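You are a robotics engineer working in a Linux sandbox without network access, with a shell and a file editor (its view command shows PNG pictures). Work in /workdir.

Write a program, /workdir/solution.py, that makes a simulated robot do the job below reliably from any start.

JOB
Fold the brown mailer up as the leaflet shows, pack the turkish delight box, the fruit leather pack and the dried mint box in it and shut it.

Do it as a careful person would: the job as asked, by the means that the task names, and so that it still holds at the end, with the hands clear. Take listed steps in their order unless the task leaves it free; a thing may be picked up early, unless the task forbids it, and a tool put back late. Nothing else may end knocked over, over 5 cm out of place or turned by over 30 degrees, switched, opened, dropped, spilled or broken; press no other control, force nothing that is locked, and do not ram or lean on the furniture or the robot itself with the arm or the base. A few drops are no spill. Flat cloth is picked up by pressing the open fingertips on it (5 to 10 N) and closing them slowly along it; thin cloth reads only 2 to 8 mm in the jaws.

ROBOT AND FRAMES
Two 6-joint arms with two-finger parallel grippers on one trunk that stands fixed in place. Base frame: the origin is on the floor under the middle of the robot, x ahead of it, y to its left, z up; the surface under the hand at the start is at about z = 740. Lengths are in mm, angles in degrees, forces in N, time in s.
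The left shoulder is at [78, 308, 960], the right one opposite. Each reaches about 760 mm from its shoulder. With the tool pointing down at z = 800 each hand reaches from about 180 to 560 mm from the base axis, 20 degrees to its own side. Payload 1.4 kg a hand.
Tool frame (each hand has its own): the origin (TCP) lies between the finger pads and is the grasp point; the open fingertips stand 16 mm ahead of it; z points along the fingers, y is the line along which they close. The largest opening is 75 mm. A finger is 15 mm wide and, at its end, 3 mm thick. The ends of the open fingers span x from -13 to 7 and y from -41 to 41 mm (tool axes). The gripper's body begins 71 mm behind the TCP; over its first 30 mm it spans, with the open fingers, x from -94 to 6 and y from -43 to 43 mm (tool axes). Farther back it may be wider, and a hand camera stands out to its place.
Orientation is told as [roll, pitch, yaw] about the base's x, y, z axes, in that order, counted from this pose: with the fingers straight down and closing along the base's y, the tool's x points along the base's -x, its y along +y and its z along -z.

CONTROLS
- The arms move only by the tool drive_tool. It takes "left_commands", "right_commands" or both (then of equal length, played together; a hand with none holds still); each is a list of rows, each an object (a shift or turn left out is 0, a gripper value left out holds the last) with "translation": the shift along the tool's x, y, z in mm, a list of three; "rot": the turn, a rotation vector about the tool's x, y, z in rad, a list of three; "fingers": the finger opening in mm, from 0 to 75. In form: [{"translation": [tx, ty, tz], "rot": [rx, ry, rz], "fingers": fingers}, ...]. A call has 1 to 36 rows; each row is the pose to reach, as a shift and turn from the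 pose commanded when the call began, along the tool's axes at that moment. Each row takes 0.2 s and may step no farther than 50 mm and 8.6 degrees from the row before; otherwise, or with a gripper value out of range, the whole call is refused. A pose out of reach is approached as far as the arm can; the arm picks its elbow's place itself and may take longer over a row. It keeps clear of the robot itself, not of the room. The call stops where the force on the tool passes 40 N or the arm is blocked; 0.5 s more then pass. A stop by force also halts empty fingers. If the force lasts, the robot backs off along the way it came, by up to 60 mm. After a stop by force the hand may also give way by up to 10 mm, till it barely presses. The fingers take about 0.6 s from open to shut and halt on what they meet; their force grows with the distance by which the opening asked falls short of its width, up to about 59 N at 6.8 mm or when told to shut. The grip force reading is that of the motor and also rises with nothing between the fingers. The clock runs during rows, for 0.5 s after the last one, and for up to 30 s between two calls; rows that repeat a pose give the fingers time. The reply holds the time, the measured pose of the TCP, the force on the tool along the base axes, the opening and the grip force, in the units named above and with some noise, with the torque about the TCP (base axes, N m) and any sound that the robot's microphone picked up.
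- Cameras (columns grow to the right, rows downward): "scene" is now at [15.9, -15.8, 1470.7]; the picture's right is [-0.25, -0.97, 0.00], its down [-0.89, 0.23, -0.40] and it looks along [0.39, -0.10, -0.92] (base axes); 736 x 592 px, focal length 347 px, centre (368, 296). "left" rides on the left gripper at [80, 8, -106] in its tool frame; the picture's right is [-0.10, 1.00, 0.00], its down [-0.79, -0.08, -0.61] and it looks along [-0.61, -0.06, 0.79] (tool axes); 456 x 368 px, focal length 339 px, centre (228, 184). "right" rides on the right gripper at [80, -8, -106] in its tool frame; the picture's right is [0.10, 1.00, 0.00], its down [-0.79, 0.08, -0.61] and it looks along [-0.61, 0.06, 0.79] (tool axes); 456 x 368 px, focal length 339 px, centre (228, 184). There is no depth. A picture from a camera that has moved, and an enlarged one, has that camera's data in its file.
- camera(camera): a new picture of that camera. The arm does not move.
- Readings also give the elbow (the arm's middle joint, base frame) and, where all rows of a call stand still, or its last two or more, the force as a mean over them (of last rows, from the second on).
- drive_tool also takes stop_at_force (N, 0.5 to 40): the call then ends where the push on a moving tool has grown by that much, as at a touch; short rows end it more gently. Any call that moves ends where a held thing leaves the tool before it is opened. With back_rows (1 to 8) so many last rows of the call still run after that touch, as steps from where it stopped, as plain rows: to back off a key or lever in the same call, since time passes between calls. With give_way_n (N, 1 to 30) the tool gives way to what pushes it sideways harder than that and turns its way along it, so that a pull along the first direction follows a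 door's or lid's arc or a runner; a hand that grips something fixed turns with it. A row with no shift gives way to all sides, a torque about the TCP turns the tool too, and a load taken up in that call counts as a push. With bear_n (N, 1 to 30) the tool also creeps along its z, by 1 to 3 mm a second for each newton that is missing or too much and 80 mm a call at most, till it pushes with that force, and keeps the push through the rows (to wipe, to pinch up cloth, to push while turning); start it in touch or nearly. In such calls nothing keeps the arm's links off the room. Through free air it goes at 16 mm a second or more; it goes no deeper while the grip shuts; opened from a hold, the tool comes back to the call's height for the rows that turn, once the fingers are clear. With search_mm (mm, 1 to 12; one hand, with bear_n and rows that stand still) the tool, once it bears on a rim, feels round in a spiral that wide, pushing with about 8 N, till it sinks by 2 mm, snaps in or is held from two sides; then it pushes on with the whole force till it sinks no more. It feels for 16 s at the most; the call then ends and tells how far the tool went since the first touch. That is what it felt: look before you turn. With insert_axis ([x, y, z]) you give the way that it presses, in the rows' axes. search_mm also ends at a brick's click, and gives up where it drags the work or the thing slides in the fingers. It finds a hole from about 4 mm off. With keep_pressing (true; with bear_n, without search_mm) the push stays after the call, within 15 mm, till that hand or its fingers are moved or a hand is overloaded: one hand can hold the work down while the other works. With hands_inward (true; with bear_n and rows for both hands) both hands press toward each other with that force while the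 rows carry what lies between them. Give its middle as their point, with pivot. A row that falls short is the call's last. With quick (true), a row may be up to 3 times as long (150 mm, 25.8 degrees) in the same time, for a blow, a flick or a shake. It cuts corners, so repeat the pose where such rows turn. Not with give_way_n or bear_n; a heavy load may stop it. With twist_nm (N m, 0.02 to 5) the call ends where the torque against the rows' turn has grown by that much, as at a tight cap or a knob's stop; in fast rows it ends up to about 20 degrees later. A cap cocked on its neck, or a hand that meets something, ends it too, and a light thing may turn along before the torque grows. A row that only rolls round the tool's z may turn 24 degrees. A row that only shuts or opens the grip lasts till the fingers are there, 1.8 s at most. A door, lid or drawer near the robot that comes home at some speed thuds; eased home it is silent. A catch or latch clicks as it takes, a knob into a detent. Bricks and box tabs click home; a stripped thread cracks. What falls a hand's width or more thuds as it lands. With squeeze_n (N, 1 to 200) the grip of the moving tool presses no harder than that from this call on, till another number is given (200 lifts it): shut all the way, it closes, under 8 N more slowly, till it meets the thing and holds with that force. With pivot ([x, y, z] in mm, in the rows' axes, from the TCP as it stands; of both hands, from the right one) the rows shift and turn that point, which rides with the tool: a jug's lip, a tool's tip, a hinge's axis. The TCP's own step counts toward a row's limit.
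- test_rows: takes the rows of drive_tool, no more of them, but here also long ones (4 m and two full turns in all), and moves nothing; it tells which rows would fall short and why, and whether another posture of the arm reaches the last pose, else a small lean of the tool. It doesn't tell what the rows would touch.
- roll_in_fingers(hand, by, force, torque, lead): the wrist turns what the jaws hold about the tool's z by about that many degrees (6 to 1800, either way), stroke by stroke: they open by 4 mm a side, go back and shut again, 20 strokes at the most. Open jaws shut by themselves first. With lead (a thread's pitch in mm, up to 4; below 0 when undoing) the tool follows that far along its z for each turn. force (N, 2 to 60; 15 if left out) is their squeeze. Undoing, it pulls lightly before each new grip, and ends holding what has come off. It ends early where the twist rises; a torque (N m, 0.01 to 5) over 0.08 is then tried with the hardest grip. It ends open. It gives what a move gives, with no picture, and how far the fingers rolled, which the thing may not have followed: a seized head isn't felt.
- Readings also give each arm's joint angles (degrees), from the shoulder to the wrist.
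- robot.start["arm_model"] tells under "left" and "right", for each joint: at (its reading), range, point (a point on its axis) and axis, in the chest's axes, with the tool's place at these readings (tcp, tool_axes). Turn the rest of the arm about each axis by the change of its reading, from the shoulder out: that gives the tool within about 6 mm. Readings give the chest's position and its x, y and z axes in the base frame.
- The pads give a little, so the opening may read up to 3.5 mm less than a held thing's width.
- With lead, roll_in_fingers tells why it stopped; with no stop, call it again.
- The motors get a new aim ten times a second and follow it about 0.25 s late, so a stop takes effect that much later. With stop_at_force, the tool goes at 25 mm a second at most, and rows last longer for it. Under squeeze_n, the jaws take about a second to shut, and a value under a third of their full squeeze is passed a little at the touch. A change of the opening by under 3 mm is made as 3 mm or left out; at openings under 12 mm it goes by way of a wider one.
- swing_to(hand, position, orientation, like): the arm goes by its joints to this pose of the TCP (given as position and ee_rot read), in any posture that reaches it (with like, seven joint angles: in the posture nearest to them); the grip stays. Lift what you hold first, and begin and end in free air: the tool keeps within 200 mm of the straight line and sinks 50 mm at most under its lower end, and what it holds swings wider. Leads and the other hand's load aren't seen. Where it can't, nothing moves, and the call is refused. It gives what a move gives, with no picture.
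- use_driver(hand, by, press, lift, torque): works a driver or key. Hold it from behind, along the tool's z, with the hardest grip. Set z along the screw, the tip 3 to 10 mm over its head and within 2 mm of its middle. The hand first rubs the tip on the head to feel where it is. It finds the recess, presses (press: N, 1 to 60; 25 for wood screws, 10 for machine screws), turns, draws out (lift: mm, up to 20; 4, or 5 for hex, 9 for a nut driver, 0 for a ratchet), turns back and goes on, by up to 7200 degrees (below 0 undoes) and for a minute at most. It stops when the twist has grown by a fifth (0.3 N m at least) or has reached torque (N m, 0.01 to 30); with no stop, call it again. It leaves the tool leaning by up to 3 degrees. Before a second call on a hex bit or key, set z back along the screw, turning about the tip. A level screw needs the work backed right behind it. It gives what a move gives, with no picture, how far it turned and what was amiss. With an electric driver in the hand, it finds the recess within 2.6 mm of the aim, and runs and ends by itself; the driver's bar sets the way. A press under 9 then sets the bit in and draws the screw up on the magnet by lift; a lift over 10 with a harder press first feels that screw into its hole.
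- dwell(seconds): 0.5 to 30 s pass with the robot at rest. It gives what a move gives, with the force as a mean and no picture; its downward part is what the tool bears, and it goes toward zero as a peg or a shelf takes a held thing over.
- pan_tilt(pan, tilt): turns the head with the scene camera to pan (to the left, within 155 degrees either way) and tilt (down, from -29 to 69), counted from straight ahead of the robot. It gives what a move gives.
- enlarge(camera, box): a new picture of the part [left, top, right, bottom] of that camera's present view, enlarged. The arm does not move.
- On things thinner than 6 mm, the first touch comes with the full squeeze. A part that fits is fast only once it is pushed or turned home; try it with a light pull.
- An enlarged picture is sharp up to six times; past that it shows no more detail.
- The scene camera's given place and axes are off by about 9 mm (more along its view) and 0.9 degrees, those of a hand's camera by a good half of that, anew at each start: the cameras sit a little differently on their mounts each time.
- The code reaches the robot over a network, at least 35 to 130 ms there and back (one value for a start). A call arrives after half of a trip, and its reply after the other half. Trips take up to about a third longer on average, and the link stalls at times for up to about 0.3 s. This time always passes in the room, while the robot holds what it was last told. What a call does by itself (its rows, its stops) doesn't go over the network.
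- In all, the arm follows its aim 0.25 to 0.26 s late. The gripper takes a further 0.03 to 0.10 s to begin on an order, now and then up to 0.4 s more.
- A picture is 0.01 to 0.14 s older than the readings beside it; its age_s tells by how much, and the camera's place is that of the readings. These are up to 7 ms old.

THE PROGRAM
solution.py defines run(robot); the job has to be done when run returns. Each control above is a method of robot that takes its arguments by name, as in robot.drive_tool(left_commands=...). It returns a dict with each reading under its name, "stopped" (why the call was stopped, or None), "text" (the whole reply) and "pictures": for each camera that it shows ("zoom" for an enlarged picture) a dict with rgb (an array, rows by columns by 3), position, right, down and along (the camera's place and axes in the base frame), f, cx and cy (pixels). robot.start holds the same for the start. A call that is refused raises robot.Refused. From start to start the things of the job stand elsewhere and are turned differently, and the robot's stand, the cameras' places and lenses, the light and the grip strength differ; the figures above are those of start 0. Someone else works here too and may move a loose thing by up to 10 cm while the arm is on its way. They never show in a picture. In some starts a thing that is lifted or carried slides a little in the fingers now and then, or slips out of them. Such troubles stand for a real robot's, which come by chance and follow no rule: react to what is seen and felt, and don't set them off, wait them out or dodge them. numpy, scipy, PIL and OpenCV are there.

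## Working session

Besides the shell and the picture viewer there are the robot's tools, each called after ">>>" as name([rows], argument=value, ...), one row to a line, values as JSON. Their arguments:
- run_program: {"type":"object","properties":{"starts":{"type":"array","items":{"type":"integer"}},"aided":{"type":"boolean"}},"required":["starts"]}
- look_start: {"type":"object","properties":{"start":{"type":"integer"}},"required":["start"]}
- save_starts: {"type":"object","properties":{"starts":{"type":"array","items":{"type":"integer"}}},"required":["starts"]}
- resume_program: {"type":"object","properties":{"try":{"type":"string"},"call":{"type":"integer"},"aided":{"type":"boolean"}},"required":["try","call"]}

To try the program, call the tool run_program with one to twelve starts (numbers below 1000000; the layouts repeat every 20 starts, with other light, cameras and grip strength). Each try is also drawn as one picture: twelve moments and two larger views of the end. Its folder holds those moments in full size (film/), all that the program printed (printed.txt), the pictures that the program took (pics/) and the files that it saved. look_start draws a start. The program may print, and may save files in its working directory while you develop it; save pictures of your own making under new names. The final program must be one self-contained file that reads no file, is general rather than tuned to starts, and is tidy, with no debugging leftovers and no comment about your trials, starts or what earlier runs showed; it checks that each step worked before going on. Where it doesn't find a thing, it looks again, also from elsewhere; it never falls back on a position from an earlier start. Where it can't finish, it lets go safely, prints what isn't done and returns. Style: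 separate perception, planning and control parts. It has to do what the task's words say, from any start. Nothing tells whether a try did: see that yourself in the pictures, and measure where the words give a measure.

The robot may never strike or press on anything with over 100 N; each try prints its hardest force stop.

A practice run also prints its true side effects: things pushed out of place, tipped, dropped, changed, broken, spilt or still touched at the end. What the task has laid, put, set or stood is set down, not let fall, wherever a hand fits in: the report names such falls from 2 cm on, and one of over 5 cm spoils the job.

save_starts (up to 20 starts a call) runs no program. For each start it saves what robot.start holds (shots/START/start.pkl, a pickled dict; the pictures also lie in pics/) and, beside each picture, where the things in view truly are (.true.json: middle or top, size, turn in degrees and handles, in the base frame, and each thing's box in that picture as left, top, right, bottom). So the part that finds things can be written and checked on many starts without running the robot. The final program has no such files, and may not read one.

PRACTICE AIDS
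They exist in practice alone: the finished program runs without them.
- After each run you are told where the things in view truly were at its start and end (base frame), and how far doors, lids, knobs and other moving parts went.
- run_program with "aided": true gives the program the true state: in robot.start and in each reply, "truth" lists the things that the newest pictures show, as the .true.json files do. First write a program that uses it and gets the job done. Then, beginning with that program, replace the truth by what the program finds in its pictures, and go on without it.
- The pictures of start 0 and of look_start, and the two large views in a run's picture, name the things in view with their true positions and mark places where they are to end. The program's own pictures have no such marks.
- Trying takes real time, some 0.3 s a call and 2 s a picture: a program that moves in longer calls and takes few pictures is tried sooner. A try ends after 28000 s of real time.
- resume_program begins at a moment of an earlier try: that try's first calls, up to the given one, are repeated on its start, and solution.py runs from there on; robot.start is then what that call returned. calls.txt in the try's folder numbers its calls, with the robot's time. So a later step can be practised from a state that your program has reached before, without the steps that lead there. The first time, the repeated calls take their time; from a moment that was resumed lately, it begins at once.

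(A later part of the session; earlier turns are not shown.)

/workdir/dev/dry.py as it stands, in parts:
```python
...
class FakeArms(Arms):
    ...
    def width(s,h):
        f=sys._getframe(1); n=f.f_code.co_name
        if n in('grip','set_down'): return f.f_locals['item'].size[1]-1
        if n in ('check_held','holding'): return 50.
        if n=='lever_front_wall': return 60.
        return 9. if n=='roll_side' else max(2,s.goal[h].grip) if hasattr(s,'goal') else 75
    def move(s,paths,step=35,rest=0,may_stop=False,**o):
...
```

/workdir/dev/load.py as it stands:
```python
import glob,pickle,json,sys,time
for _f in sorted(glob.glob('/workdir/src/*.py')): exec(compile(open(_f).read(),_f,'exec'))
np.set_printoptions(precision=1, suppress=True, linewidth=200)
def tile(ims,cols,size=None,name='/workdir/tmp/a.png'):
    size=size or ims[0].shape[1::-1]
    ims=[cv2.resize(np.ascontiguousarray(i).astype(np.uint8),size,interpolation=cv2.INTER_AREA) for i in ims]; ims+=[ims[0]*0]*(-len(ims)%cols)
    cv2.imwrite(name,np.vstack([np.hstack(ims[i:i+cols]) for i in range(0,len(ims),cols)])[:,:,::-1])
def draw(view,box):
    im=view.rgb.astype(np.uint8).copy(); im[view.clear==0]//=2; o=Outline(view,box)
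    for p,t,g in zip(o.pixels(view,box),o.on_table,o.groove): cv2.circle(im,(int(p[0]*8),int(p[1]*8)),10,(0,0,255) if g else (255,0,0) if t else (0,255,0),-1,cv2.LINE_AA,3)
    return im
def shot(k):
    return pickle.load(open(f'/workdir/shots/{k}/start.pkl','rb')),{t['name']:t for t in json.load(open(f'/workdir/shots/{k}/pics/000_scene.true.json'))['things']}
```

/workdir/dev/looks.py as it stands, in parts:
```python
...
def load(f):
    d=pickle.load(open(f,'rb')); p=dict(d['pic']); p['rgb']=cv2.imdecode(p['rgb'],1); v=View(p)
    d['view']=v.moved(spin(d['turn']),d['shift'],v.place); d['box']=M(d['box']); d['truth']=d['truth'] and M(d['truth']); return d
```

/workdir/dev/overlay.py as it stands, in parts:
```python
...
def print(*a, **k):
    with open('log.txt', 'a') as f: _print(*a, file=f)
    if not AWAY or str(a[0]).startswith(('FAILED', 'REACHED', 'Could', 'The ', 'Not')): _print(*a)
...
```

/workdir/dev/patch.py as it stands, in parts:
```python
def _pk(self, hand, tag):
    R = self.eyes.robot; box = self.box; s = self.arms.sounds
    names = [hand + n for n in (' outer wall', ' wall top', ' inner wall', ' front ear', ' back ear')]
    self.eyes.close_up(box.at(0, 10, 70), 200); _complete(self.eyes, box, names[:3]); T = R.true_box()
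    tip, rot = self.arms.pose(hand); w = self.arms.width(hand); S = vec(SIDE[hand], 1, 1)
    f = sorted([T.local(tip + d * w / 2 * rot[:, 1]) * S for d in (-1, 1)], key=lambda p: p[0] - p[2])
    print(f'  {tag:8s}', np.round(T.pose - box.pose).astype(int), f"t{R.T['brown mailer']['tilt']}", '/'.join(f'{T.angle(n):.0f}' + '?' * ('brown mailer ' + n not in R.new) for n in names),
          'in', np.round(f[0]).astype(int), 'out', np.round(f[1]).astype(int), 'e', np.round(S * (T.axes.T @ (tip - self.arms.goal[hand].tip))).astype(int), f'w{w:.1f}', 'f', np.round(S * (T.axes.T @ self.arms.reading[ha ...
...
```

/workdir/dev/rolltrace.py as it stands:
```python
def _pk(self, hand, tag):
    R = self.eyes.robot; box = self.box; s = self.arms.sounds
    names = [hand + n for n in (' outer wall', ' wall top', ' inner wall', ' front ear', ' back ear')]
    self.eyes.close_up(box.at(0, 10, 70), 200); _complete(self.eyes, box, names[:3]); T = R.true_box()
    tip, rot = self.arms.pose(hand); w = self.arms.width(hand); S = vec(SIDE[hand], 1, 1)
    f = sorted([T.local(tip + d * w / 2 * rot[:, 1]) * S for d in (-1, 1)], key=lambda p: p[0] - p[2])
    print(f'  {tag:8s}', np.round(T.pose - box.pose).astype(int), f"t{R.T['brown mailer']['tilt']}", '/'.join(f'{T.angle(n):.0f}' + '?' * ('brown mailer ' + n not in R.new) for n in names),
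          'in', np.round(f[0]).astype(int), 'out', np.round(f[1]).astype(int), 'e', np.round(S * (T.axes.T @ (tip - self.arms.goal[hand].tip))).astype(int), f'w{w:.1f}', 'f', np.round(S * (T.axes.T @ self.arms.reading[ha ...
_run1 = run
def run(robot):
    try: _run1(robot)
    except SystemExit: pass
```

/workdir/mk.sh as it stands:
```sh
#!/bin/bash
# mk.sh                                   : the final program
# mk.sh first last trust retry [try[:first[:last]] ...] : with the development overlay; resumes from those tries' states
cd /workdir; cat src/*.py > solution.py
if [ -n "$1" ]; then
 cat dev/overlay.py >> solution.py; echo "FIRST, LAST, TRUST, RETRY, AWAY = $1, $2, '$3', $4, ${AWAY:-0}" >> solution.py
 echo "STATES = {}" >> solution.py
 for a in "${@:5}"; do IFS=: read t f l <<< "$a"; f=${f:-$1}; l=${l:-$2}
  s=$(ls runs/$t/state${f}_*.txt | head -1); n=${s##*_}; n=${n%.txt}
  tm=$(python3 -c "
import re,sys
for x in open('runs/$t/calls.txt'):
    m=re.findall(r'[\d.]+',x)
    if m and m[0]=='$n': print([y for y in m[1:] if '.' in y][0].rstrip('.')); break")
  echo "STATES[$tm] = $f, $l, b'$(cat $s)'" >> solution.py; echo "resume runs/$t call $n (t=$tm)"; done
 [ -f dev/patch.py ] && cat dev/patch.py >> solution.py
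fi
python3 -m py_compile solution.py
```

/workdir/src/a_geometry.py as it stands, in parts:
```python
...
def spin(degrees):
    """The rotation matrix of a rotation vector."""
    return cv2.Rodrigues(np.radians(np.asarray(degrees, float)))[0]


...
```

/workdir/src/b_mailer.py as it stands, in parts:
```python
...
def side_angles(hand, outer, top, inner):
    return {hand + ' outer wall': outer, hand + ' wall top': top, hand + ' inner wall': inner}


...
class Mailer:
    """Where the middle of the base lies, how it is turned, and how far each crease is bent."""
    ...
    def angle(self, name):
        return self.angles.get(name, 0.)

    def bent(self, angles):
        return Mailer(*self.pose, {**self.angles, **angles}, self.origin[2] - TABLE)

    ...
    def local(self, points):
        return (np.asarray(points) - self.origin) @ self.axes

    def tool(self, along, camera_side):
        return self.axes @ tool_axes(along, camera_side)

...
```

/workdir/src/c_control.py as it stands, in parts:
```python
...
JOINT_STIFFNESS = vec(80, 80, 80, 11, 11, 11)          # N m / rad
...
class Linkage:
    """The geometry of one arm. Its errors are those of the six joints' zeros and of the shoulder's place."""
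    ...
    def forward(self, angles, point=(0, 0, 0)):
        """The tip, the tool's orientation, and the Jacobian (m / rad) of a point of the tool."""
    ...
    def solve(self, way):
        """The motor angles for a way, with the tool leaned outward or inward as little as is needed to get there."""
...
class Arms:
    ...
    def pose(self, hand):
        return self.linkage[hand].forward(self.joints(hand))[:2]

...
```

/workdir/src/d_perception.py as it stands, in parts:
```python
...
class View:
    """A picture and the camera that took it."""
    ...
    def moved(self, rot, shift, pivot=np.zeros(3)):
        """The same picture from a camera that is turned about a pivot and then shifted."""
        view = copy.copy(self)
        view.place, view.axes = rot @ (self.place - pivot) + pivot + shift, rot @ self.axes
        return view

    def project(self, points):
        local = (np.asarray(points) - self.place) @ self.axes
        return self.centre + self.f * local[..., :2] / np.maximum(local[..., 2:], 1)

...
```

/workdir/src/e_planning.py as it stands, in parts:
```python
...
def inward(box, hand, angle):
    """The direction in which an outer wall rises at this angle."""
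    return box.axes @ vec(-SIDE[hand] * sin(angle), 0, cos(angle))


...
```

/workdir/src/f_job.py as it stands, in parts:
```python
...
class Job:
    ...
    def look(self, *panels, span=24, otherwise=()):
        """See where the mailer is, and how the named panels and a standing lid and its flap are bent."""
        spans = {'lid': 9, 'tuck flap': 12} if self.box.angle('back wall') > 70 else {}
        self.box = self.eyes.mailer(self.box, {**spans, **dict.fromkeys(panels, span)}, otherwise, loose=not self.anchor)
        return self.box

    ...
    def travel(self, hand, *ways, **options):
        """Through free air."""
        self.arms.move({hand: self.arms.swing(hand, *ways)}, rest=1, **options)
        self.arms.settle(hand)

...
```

>>> resume_program(try="106_start113", call=279, aided=true)

```text
start 113: the program ran to its end; ended at 698 s after 65 calls; force stops 0; side effects: parcel left back ear is still touched; picture: runs/109_start113/film.png
truly, at the start (base frame, mm): brown mailer middle [373.0, -182.0, 741.0], turned -115.0 degrees; turkish delight box middle [459.0, 100.0, 751.0], turned 171.0 degrees; brown mailer inside top [377.0, -183.0, 743.0], turned -115.0 degrees; fruit leather pack middle [582.0, 67.0, 749.0], turned 169.0 degrees; dried mint box middle [275.0, 69.0, 749.0], turned -59.0 degrees; brown mailer front wall middle [293.0, -145.0, 741.0], turned to 0.0 degrees (shut 90.0, open 0.0); brown mailer right outer wall middle [321.0, -296.0, 741.0], turned to -0.0 degrees (shut 90.0, open 0.0); brown mailer right front ear middle [246.0, -250.0, 741.0], turned to -0.0 degrees (shut 90.0, open 0.0); brown mailer back wall middle [454.0, -219.0, 741.0], turned to -0.0 degrees (shut 90.0, open 0.0); brown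 mailer right wall top middle [306.0, -329.0, 741.0], turned to 0.0 degrees (shut 90.0, open 0.0); brown mailer right back ear middle [405.0, -323.0, 741.0], turned to 0.0 degrees (shut 90.0, open 0.0); brown mailer left front ear middle [342.0, -41.0, 741.0], turned to -0.0 degrees (shut 90.0, open 0.0); brown mailer right inner wall middle [291.0, -361.0, 741.0], turned to 0.0 degrees (shut 90.0, open 0.0); brown mailer left inner wall middle [456.0, -3.0, 741.0], turned to 0.0 degrees (shut 90.0, open 0.0); brown mailer left outer wall middle [426.0, -67.0, 741.0], turned to -0.0 degrees (shut 90.0, open 0.0); brown mailer left wall top middle [441.0, -35.0, 741.0], turned to 0.0 degrees (shut 90.0, open 0.0)
truly, at the end (base frame, mm): brown mailer middle [356.0, -16.0, 741.0], turned -92.0 degrees; brown mailer inside top [360.0, -16.0, 743.0], turned -92.0 degrees; fruit leather pack middle [294.0, 440.0, 749.0], turned 152.0 degrees; dried mint box middle [397.0, 381.0, 749.0], turned -88.0 degrees; brown mailer right inner wall middle [351.0, -193.0, 800.0], turned to 23.0 degrees (shut 90.0, open 0.0); brown mailer left front ear middle [325.0, 79.0, 774.0], turned to 80.5 degrees (shut 90.0, open 0.0); brown mailer left outer wall middle [360.0, 110.0, 742.0], turned to 0.3 degrees (shut 90.0, open 0.0); brown mailer right wall top middle [352.0, -170.0, 773.0], turned to 1.7 degrees (shut 90.0, open 0.0); brown mailer left lid wing middle [428.0, 88.0, 861.0], turned to 1.3 degrees (shut 90.0, open 0.0); brown mailer left wall top middle [361.0, 145.0, 742.0], turned to 0.1 degrees (shut 90.0, open 0.0); brown mailer back wall middle [416.0, -18.0, 774.0], turned to 83.9 degrees (shut 90.0, open 0.0); brown mailer right outer wall middle [353.0, -139.0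, 757.0], turned to 27.7 degrees (shut 90.0, open 0.0); brown mailer right lid wing middle [422.0, -124.0, 861.0], turned to 1.0 degrees (shut 90.0, open 0.0); brown mailer right back ear middle [389.0, -115.0, 775.0], turned to 72.3 degrees (shut 90.0, open 0.0); brown mailer front wall middle [297.0, -15.0, 774.0], turned to 85.7 degrees (shut 90.0, open 0.0); brown mailer left inner wall middle [362.0, 181.0, 742.0], turned to -0.0 degrees (shut 90.0, open 0.0)
truly, parts that move: brown mailer front wall turns from 90 (shut) to 0 (open) degrees: 0 at the start, 0 to 85.7 on the way, 85.7 at the end; brown mailer right outer wall turns from 90 (shut) to 0 (open) degrees: -0 at the start, -0 to 49.4 on the way, 27.7 at the end; brown mailer right front ear turns from 90 (shut) to 0 (open) degrees: -0 at the start, -0 to 82.8 on the way, 82.5 at the end; brown mailer back wall turns from 90 (shut) to 0 (open) degrees: -0 at the start, -0.2 to 83.9 on the way, 83.9 at the end; brown mailer right wall top turns from 90 (shut) to 0 (open) degrees: 0 at the start, 0 to 3.5 on the way, 1.7 at the end; brown mailer right back ear turns from 90 (shut) to 0 (open) degrees: 0 at the start, 0 to 72.3 on the way, 72.3 at the end; brown mailer left front ear turns from 90 (shut) to 0 (open) degrees: -0 at the start, -0 to 80.5 on the way, 80.5 at the end; brown mailer right inner wall turns from 90 (shut) to 0 (open) degrees: 0 at the start, 0 to 24.3 on the way, 23 at the end
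10 lock the right side t=629
  start    [-2  2 -1] t2 49/4/24/83/71? in [219 -28 183] out [240 -27 168] e [ 3 -3  6] w26.1 f [-1  0  0] 
  [283] unhold:1412<raise_back_wall:1755 [347.9  -8.4 -91.1] t0 F=86 riw=24 err [ 1.2 -0.6  0. ] F-1
  _move:2083<pin:1416 [-1  1  0] t0 48/3/24/82/71 in [31  1 30] out [31  1 30] e [1 4 8] w0.0 f [0 0 0] 
  [286] pin:1416<raise_back_wall:1756 [347.9  -8.4 -91.1] t0 riw=24 err [ 1.1 -0.5  0. ] 
  _move:2083<pin:1417 [-1  1  0] t0 48/3/24/82/71 in [23  7  5] out [23  7  5] e [-2  6  2] w0.0 f [2 0 6] 
  _move:2083<unpin:1423 [-1  2  0] t0 48?/3/24/82/71? in [ 54 -26 134] out [ 54 -26 134] e [1 0 7] w0.0 f [0 0 0] 
  _move:2083<withdraw:1318 [-1  2  0] t0 48?/3/24/82?/71? in [236 -21 172] out [236 -21 172] e [ 0 -2  2] w0.0 f [-1 -1  0] 
  [310] raise_back_wall:1777<lock_side:1808 [347.9  -8.4 -92.1] t0 lid=0 tuck=4? riw=24 err [ 1.4 -0.6  0.1] lid-1 tuck+0
  _move:2083<roll_side:2092 [-1  1  0] t0 48?/3/24/82?/71? in [203  -7 179] out [257  -6 140] e [-2 -1  4] w66.3 f [ 1  0 -1] 
  _move:2083<roll_side:2092 [-1  1  0] t0 48?/3/24/82?/71? in [198   3 167] out [252   3 128] e [-3 -1  3] w66.3 f [2 1 0] 
  _move:2083<roll_side:2092 [-1  1  0] t0 48?/3/24/82?/71? in [192  12 160] out [246  12 121] e [-4 -1  4] w66.3 f [ 0  1 -1] 
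  _move:2083<roll_side:2092 [-1  1  0] t0 48?/3/24/82?/71? in [188  20 153] out [242  20 114] e [-3 -1  3] w66.3 f [2 0 0] 
  _move:2083<roll_side:2092 [-1  1  0] t0 48?/3/24/82?/71? in [184  27 151] out [236  26 111] e [-2  0  1] w66.3 f [0 1 0] 
  _move:2083<roll_side:2092 [-1  1  0] t0 48?/3/24/82?/71? in [180  32 152] out [231  32 110] e [-2  1  1] w66.3 f [0 2 1] 
  _move:2083<roll_side:2092 [-1  1  0] t0 48?/3/24/82?/71? in [174  35 153] out [224  36 109] e [-3  2  2] w66.3 f [1 1 1] 
  _move:2083<roll_side:2092 [-1  1  0] t0 48?/3/24/82?/71? in [174  38 121] out [224  37  78] e [ 0  2 -3] w66.3 f [-1 -1  0] 
  _move:2083<roll_side:2092 [0 1 0] t0 28/2/23/82?/72 in [170  37  96] out [220  37  52] e [-2  4 -3] w66.3 f [0 1 0]
```

```bash
cd /workdir && ls runs/109_start113/pics/*.png | tail -12 | tr '\n' ' '; ls runs/109_start113/film
```

```text
runs/109_start113/pics/379_zoom.png runs/109_start113/pics/380_zoom.png runs/109_start113/pics/382_zoom.png runs/109_start113/pics/383_zoom.png runs/109_start113/pics/384_zoom.png runs/109_start113/pics/386_zoom.png runs/109_start113/pics/387_zoom.png runs/109_start113/pics/388_zoom.png runs/109_start113/pics/390_zoom.png runs/109_start113/pics/391_zoom.png runs/109_start113/pics/392_zoom.png runs/109_start113/pics/394_zoom.png 00_625s.png
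01_625s.png
02_658s.png
03_658s.png
04_658s.png
05_658s.png
06_693s.png
07_693s.png
08_693s.png
09_693s.png
10_698s.png
11_698s.png
```

```bash
cd /workdir && python3 - <<'EOF'
import cv2,numpy as np
a=[cv2.imread(f'runs/109_start113/pics/{n}_zoom.png') for n in (390,394)]
b=[cv2.imread(f'runs/109_start113/film/{n}') for n in ('06_693s.png','11_698s.png')]
print([i.shape for i in a+b])
ims=[cv2.resize(i,(650,520)) for i in a+b]
cv2.imwrite('tmp/a.png',np.vstack([np.hstack(ims[:2]),np.hstack(ims[2:])]))
EOF
```

```text
[(592, 736, 3), (592, 736, 3), (400, 640, 3), (400, 640, 3)]
```

View /workdir/tmp/a.png

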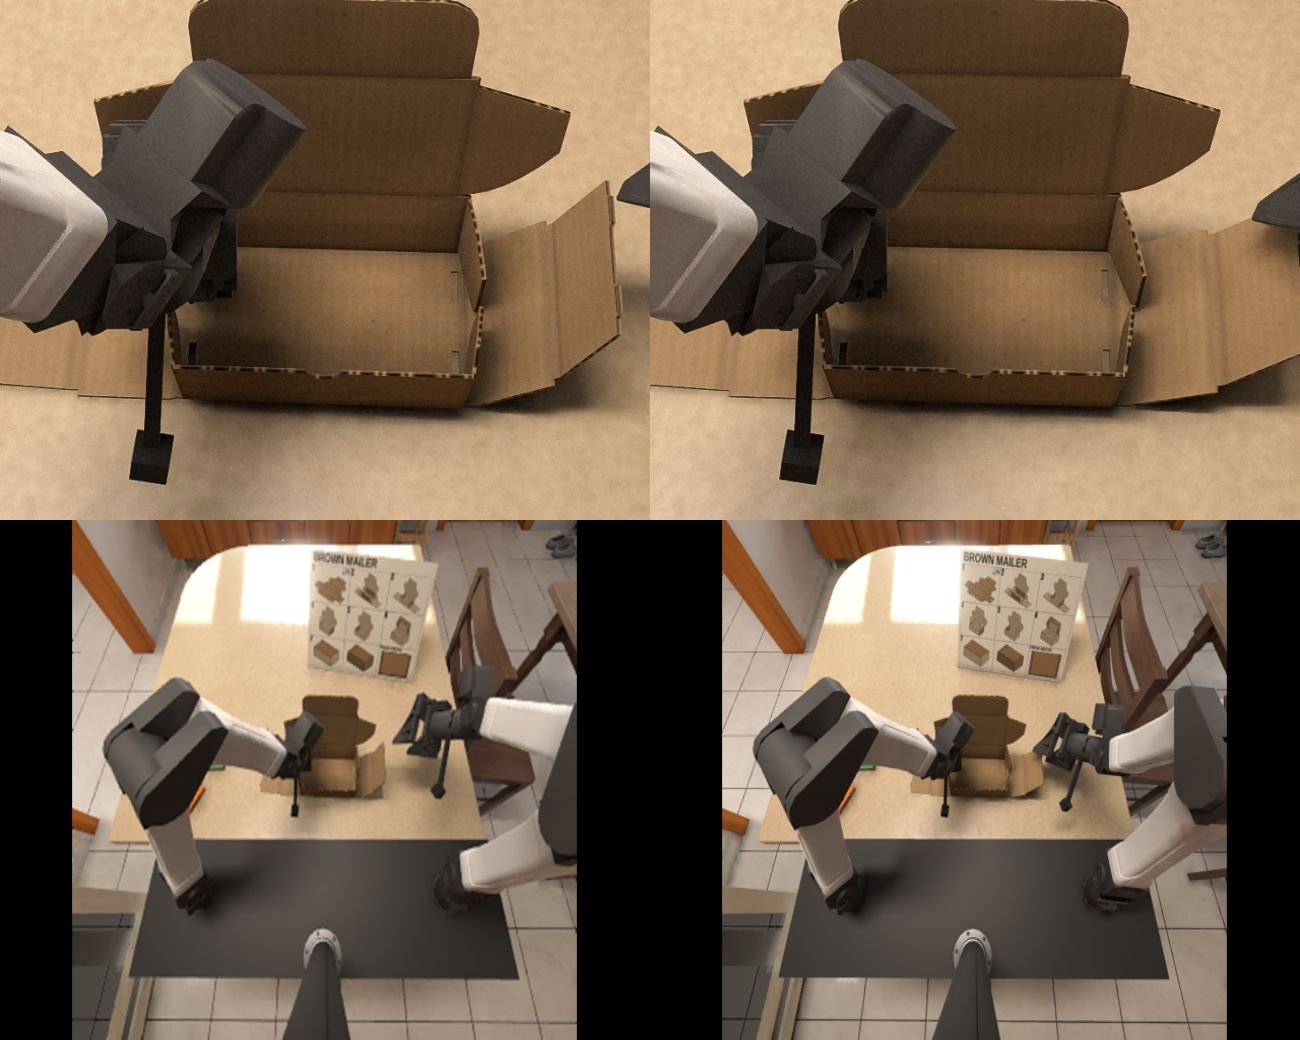

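```bash
cd /workdir && cat dev/looks.py; sed -n 1,75p src/d_perception.py; cat runs/109_start113/pics/390_zoom.json
```

```text
exec(open('/workdir/dev/load.py').read())
def M(e): return Mailer(*e[1])
def load(f):
    d=pickle.load(open(f,'rb')); p=dict(d['pic']); p['rgb']=cv2.imdecode(p['rgb'],1); v=View(p)
    d['view']=v.moved(spin(d['turn']),d['shift'],v.place); d['box']=M(d['box']); d['truth']=d['truth'] and M(d['truth']); return d


# ================================================================ perception

Item = namedtuple('Item', 'name size tint')             # the tint is counted from that of the table
ITEMS = (Item('turkish delight box', vec(100, 52, 22), vec(.28, -.26)),
         Item('fruit leather pack', vec(85, 48, 18), vec(.38, .58)),
         Item('dried mint box', vec(70, 45, 18), vec(-.35, .15)))
CELL = 4.
GRID = np.stack(np.meshgrid(np.arange(60, 900, CELL), np.arange(-660, 660, CELL), indexing='ij'), -1)
FINGER_END = vec(4.8, 0, -.3)                           # what a hand camera sees of the fingers, from the tip
FINGER_SPAN = 78.


def block(item, pose, floor=TABLE):
    """The corners of an item that lies at (x, y, yaw)."""
    corners = np.array([(x, y, z) for z in (0, 1) for x, y in ((-.5, -.5), (.5, -.5), (.5, .5), (-.5, .5))]) * item.size
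    return corners @ turn(UP, pose[2]).T + (*pose[:2], floor)


def cells(points):
    """Columns and rows in a map of the table."""
    return ((np.asarray(points)[..., :2] - GRID[0, 0]) / CELL)[..., ::-1]


def covered(outlines):
    """A map of the table in which these convex outlines are filled."""
    area = np.zeros(GRID.shape[:2], np.uint8)
    for outline in outlines:
        cv2.fillConvexPoly(area, cv2.convexHull(np.round(cells(outline)).astype(np.int32)), 1)
    return area > 0


def distance_to(area):
    """For each cell of a map, how far it lies from the area."""
    return cv2.distanceTransform((~area).astype(np.uint8), cv2.DIST_L2, 5) * CELL


def sample(image, pixels):
    pixels = np.asarray(pixels, np.float32)
    flat = pixels.reshape(-1, pixels.shape[-2], 2)
    found = cv2.remap(image, flat, None, cv2.INTER_LINEAR, borderMode=cv2.BORDER_REPLICATE)
    return found.reshape(pixels.shape[:-1] + image.shape[2:])


class View:
    """A picture and the camera that took it."""

    def __init__(self, picture):
        self.rgb = np.asarray(picture['rgb'], np.float32)
        self.place = np.array(picture['position'], float)
        self.axes = Rotation.from_matrix(np.column_stack([picture[k] for k in ('right', 'down', 'along')])).as_matrix()
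        self.f, self.centre = picture['f'], vec(picture['cx'], picture['cy']) - .5
        self.light = np.log(self.rgb.mean(2) + 12)
        smooth = np.log(cv2.GaussianBlur(self.rgb, (0, 0), 1.5) + 3)
        warmth, greenness = smooth[..., 0] - smooth[..., 2], smooth[..., 1] - (smooth[..., 0] + smooth[..., 2]) / 2
        tan = (warmth > .25) & (np.abs(greenness - .05) < .08) & (self.light > 4.5)
        if not tan.any():
            tan[:] = True
        dark = self.light < np.median(self.light[tan]) - .8
        grey = warmth < np.percentile(warmth[tan], 30) + np.where(dark, .15, -.22)
        colour, table = np.log(cv2.GaussianBlur(self.rgb, (0, 0), .8) + 8), tan & (self.light >= np.median(self.light[tan]))
        tint = -np.diff(colour, axis=2)
        self.tint = tint - np.median(tint[table], 0)
        self.lit = (colour - np.median(colour[table], 0)).max(2) > -.75
        self.robot = cv2.morphologyEx(grey.astype(np.uint8), cv2.MORPH_OPEN, np.ones((5, 5)))
        vivid = cv2.morphologyEx((self.lit & (np.linalg.norm(self.tint, axis=2) > .33)).astype(np.uint8), cv2.MORPH_OPEN, np.ones((3, 3)))
        hidden = self.robot | cv2.dilate(vivid, np.ones((1 + int(self.f / 60),) * 2))
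        self.clear = cv2.distanceTransform(np.pad(1 - hidden, 1), cv2.DIST_L2, 3)[1:-1, 1:-1]
        self._blurred = {}

    def blurred(self, blur):
        """The light and its slope, in which the soft borders of shadows count little, and the robot and coloured things not at all."""
        if blur not in self._blurred:
            light = cv2.GaussianBlur(self.light, (0, 0), blur)
{"position": [18.4, 0.0, 1471.2], "right": [0.0, -1.0, 0.0], "down": [-0.9142, 0.0, -0.4054], "along": [0.4054, 0.0, -0.9142], "f": 1338.2, "cx": 344.0, "cy": 380.0, "age_s": 0.055}
```

```bash
cd /workdir && cat > tmp/t2.py <<'EOF'
exec(open('/workdir/dev/looks.py').read())
d=load('runs/109_start113/look0310.pkl'); raw=pickle.load(open('runs/109_start113/look0310.pkl','rb')); T=d['truth'].bent(side_angles('right',48,3,24))
ims=[]
for n,f,A in ((386,(174,35,153),(48,3,24)),(390,(174,38,121),(48,3,24)),(394,(170,37,96),(28,2,23))):
    p=json.load(open(f'runs/109_start113/pics/{n}_zoom.json')); p['rgb']=cv2.imread(f'runs/109_start113/pics/{n}_zoom.png')[:,:,::-1]; v=View(p); v=v.moved(spin(raw['turn']),raw['shift'],v.place)
    B=T.bent(side_angles('right',*A)); S=4; im=cv2.resize(p['rgb'],None,fx=S,fy=S,interpolation=cv2.INTER_CUBIC)
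    for name in ('right outer wall','right inner wall','right wall top','right front ear'):
        cv2.polylines(im,[np.round((v.project(B.on(name,PANELS[name].outline))+.5)*S).astype(np.int32)],True,(0,255,0),1)
    q=(v.project(B.at(*f)[None])[0]+.5)*S; cv2.circle(im,(int(q[0]),int(q[1])),6,(255,0,0),-1); print(q/S)
    ims.append(np.pad(im,((0,0),(0,100),(0,0)))[120*S:480*S,520*S:760*S])
tile(ims,3,(433,650))
EOF
python3 tmp/t2.py
```

```text
[724.6 186.9]
[708.4 215.7]
[689.7 241.7]
```

View /workdir/tmp/a.png

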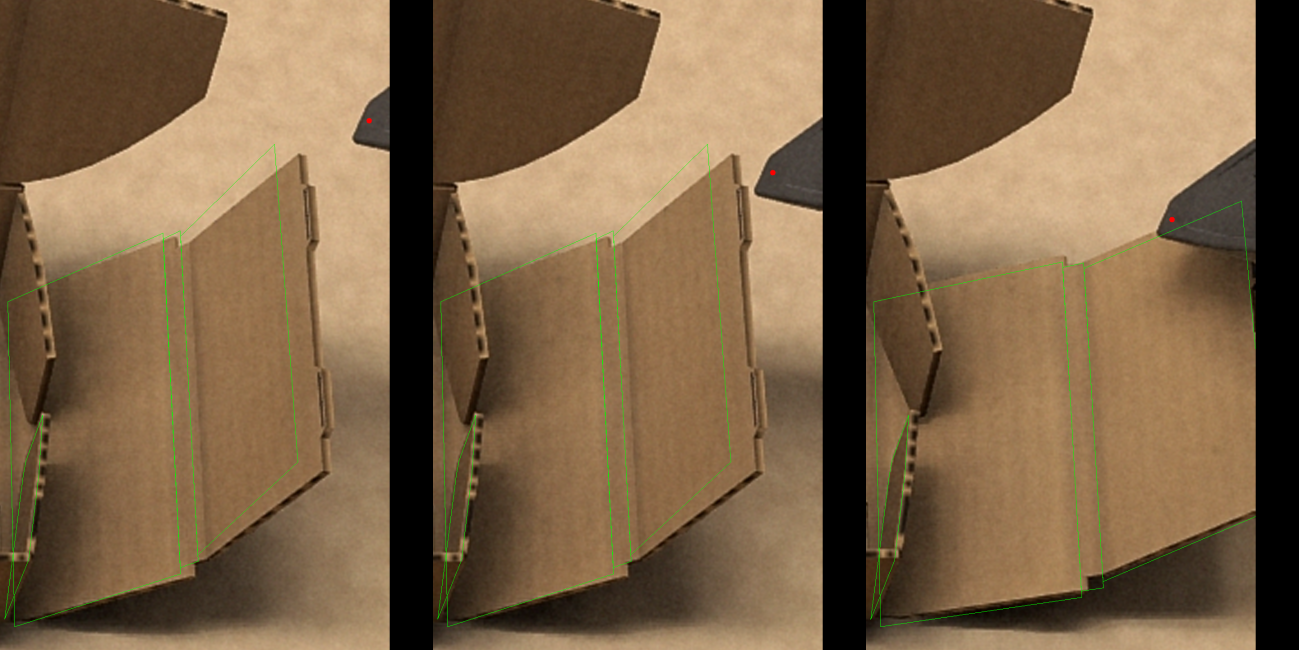

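```bash
cd /workdir && cat > dev/roll1.py <<'EOF'
def roll_ways(box, hand):
    s, rest = SIDE[hand], box.angle(hand + ' outer wall')

    def way(finger, lean, back, grip, push=(0, 0, 0)):
        rot = box.tool(-cos(back) * vec(s * cos(lean), 0, sin(lean)) + vec(0, sin(back), 0), (0, -1, 0))
        return Way(finger + grip / 2 * inward(box, hand, lean), rot, grip, push)

    def outer_finger(angle, height, lean, back, grip, push=0., off=0.):
        finger = box.at(s * (93.4 + height * cos(angle)), 32, CARD / 2 + height * sin(angle)) - (CARD / 2 + off) * inward(box, hand, angle)
        return way(finger, lean, back, grip, push * inward(box, hand, angle))

    def inner_finger(u, z, lean, back=34, grip=66, push=0):
        return way(box.at(s * u, 32, z) - grip * inward(box, hand, lean), lean, back, grip, push * inward(box, hand, lean))
    edge, hinge = [box.local(box.on(hand + ' inner wall', (s * u, 0, 0))) * (s, 1, 1) for u in (227.5, 165.2)]
    low = hinge[2] + 40
    return ([inner_finger(max(edge[0], hinge[0]) + 30, low + 60, 50), inner_finger(max(edge[0], hinge[0]) + 28, low, 50)],
            [inner_finger(128, 97, 42), inner_finger(98, 101, 38, 32, 66, 1), inner_finger(72, 98, 42, 34, 62, 2), inner_finger(56, 87, 54, 37, 56, 2),
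             outer_finger(90, 50, 65, 40, 50, 1.5)],
            [outer_finger(90, 42, 78, 44, 45, 1), outer_finger(90, 32, 88, 50, 38, 1),
             outer_finger(90, 32, 90, 50, 10), outer_finger(90, 32, 90, 50, 10)._replace(grip=0)])
EOF
(cat dev/rolltrace.py dev/roll1.py; cat <<'EOF'
def roll_side(self, hand):
    self.look(hand + ' outer wall', hand + ' inner wall')
    near, rise, squeeze = roll_ways(self.box, hand)
    self.travel(hand, *near, squeeze_n=200)
    _pk(self, hand, 'near')
    for w in rise:
        self.arms.move({hand: [w]}, step=12); _pk(self, hand, 'rise')
    for w in squeeze:
        self.arms.move({hand: [w]}, step=8, rest=2); _pk(self, hand, 'squeeze')
    self.arms.move({hand: [w]}, step=8, rest=6); _pk(self, hand, 'squeeze')
    if not 6 < self.arms.width(hand) < 13: raise SystemExit
    tip, rot = self.arms.pose(hand)
    self.arms.move({hand: [Way(tip, rot, 13), Way(tip - 7 * UP, rot, 13, -8 * UP, PALM)]}, step=5, rest=2)
    _pk(self, hand, '8')
    for press, grip in ((14, 13), (14, 0), (23, 0), (28, 0), (32, 0)):
        self.arms.move({hand: [Way(self.arms.pose(hand)[0], rot, grip, -press * UP, PALM)]}, step=10, rest=5, may_stop=True, squeeze_n=3)
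        _pk(self, hand, f'{press},{grip}')
    tip = self.arms.pose(hand)[0]
    for push in (3, 6, 9, 0):
        self.arms.move({hand: [Way(tip, rot, 0, -30 * UP + push * inward(self.box, hand, 90), PALM)]}, step=10, rest=5, may_stop=True)
        _pk(self, hand, f'in {push}')
    raise SystemExit
Job.roll_side = roll_side
EOF
) > dev/patch.py; ./mk.sh 10 10 vision 0 106_start113
```

```text
resume runs/106_start113 call 279 (t=628.9)
```

>>> resume_program(try="106_start113", call=279, aided=true)

```text
start 113: the program ran to its end; ended at 709 s after 47 calls; force stops 0; side effects: parcel lid is still touched; parcel left back ear is still touched; parcel right inner is still touched; picture: runs/110_start113/film.png
truly, at the start (base frame, mm): brown mailer middle [373.0, -182.0, 741.0], turned -115.0 degrees; turkish delight box middle [459.0, 100.0, 751.0], turned 171.0 degrees; brown mailer inside top [377.0, -183.0, 743.0], turned -115.0 degrees; fruit leather pack middle [582.0, 67.0, 749.0], turned 169.0 degrees; dried mint box middle [275.0, 69.0, 749.0], turned -59.0 degrees; brown mailer front wall middle [293.0, -145.0, 741.0], turned to 0.0 degrees (shut 90.0, open 0.0); brown mailer right outer wall middle [321.0, -296.0, 741.0], turned to -0.0 degrees (shut 90.0, open 0.0); brown mailer right front ear middle [246.0, -250.0, 741.0], turned to -0.0 degrees (shut 90.0, open 0.0); brown mailer back wall middle [454.0, -219.0, 741.0], turned to -0.0 degrees (shut 90.0, open 0.0); brown mailer right wall top middle [306.0, -329.0, 741.0], turned to 0.0 degrees (shut 90.0, open 0.0); brown mailer right back ear middle [405.0, -323.0, 741.0], turned to 0.0 degrees (shut 90.0, open 0.0); brown mailer left front ear middle [342.0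, -41.0, 741.0], turned to -0.0 degrees (shut 90.0, open 0.0); brown mailer right inner wall middle [291.0, -361.0, 741.0], turned to 0.0 degrees (shut 90.0, open 0.0); brown mailer left inner wall middle [456.0, -3.0, 741.0], turned to 0.0 degrees (shut 90.0, open 0.0); brown mailer left outer wall middle [426.0, -67.0, 741.0], turned to -0.0 degrees (shut 90.0, open 0.0); brown mailer left wall top middle [441.0, -35.0, 741.0], turned to 0.0 degrees (shut 90.0, open 0.0)
truly, at the end (base frame, mm): brown mailer middle [360.0, -16.0, 741.0], turned -90.0 degrees; brown mailer inside top [364.0, -16.0, 743.0], turned -90.0 degrees; fruit leather pack middle [294.0, 440.0, 749.0], turned 152.0 degrees; dried mint box middle [397.0, 381.0, 749.0], turned -88.0 degrees; brown mailer right lid wing middle [435.0, -122.0, 860.0], turned to -1.5 degrees (shut 90.0, open 0.0); brown mailer right wall top middle [360.0, -107.0, 809.0], turned to 39.3 degrees (shut 90.0, open 0.0); brown mailer right back ear middle [395.0, -106.0, 775.0], turned to 89.9 degrees (shut 90.0, open 0.0); brown mailer right inner wall middle [360.0, -73.0, 815.0], turned to 44.2 degrees (shut 90.0, open 0.0); brown mailer left front ear middle [325.0, 78.0, 775.0], turned to 80.5 degrees (shut 90.0, open 0.0); brown mailer left outer wall middle [360.0, 110.0, 742.0], turned to 0.3 degrees (shut 90.0, open 0.0); brown mailer right outer wall middle [360.0, -109.0, 774.0], turned to 90.3 degrees (shut 90.0, open 0.0); brown mailer left lid wing middle [434.0, 90.0, 860.0], turned to 1.4 degrees (shut 90.0, open 0.0); brown mailer lid middle [434.0, -16.0, 860.0], turned to -4.6 degrees (shut 90.0, open 0.0); brown mailer left wall top middle [360.0, 146.0, 742.0], turned to 0.1 degrees (shut 90.0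, open 0.0); brown mailer back wall middle [420.0, -16.0, 774.0], turned to 83.6 degrees (shut 90.0, open 0.0); brown mailer right front ear middle [325.0, -106.0, 775.0], turned to 89.9 degrees (shut 90.0, open 0.0)
truly, parts that move: brown mailer front wall turns from 90 (shut) to 0 (open) degrees: 0 at the start, 0 to 85.7 on the way, 85.7 at the end; brown mailer right outer wall turns from 90 (shut) to 0 (open) degrees: -0 at the start, -0 to 90.5 on the way, 90.3 at the end; brown mailer right front ear turns from 90 (shut) to 0 (open) degrees: -0 at the start, -0 to 89.9 on the way, 89.9 at the end; brown mailer back wall turns from 90 (shut) to 0 (open) degrees: -0 at the start, -0.2 to 83.7 on the way, 83.6 at the end; brown mailer right wall top turns from 90 (shut) to 0 (open) degrees: 0 at the start, 0 to 39.6 on the way, 39.3 at the end; brown mailer right back ear turns from 90 (shut) to 0 (open) degrees: 0 at the start, 0 to 91.1 on the way, 89.9 at the end; brown mailer left front ear turns from 90 (shut) to 0 (open) degrees: -0 at the start, -0 to 80.5 on the way, 80.5 at the end; brown mailer right inner wall turns from 90 (shut) to 0 (open) degrees: 0 at the start, 0 to 50.9 on the way, 44.2 at the end
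10 lock the right side t=629
  [282] unhold:1412<raise_back_wall:1755 [348.9  -8.4 -91.1] t0 F=86 riw=24 err [ 0.5 -0.3  0.1] F-1
  [284] pin:1416<raise_back_wall:1756 [348.9  -8.4 -91.1] t0 riw=24 err [ 0.4 -0.3  0.1] 
  [301] raise_back_wall:1777<lock_side:1808 [350.9  -8.4 -91.1] t0 lid=0 tuck=5? riw=24 err [ 0.9 -0.5 -0. ] lid-1 tuck+0
  [304] roll_side:2100<lock_side:1813 [350.9  -8.4 -91.1] t0 lid=0 tuck=5? row=32? riw=24 BAD [ 0.9 -0.7 -0. ] lid-1 tuck+0 row+0 riw+16
  near     [-1  1  0] t0 43/3/24/82?/71? in [193  35  77] out [242  35  33] e [-4  2 -4] w66.3 f [0 0 0] 
  rise     [-1  1  0] t0 63/4/24/82?/84 in [132  42 101] out [177  44  52] e [ 4 10  4] w66.3 f [0 0 0] 
  rise     [-1  1  0] t0 80/5/26/82?/88 in [ 97  46 114] out [138  49  61] e [-1 15 12] w66.3 f [2 0 1] 
  rise     [-1  1  0] t0 90/6/29/90/90 in [ 70  45 119] out [111  50  71] e [-3 15 20] w63.4 f [1 0 0] 
  rise     [-1  1  0] t0 90/12/41/90?/90 in [ 52  49 112] out [96 52 78] e [-5 17 24] w56.1 f [ 2  0 -1] 
  rise     [1 1 1] t0 90/18/47/90?/90 in [ 48  54 102] out [93 54 79] e [-3 24 28] w50.2 f [ 4 -2  3] 
  squeeze  [1 1 1] t0 90/22/51/90?/90 in [48 60 89] out [90 59 78] e [-5 30 36] w44.2 f [1 1 3] 
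  squeeze  [1 1 1] t0 90/36/47/90?/91 in [49 61 80] out [87 60 77] e [-9 31 44] w37.6 f [ 3 -2  8] 
  squeeze  [1 1 1] t0 89/40/45/90?/89 in [74 61 78] out [83 60 78] e [-12  31  45] w9.6 f [-1 -1  6] 
  squeeze  [1 1 1] t0 90/39/44/90?/90 in [81 61 77] out [81 61 77] e [-10  31  44] w0.0 f [-1 -1  5] 
  squeeze  [1 1 1] t0 90/39/44/90?/90 in [81 61 77] out [81 61 77] e [-10  31  44] w0.0 f [0 0 5]
```

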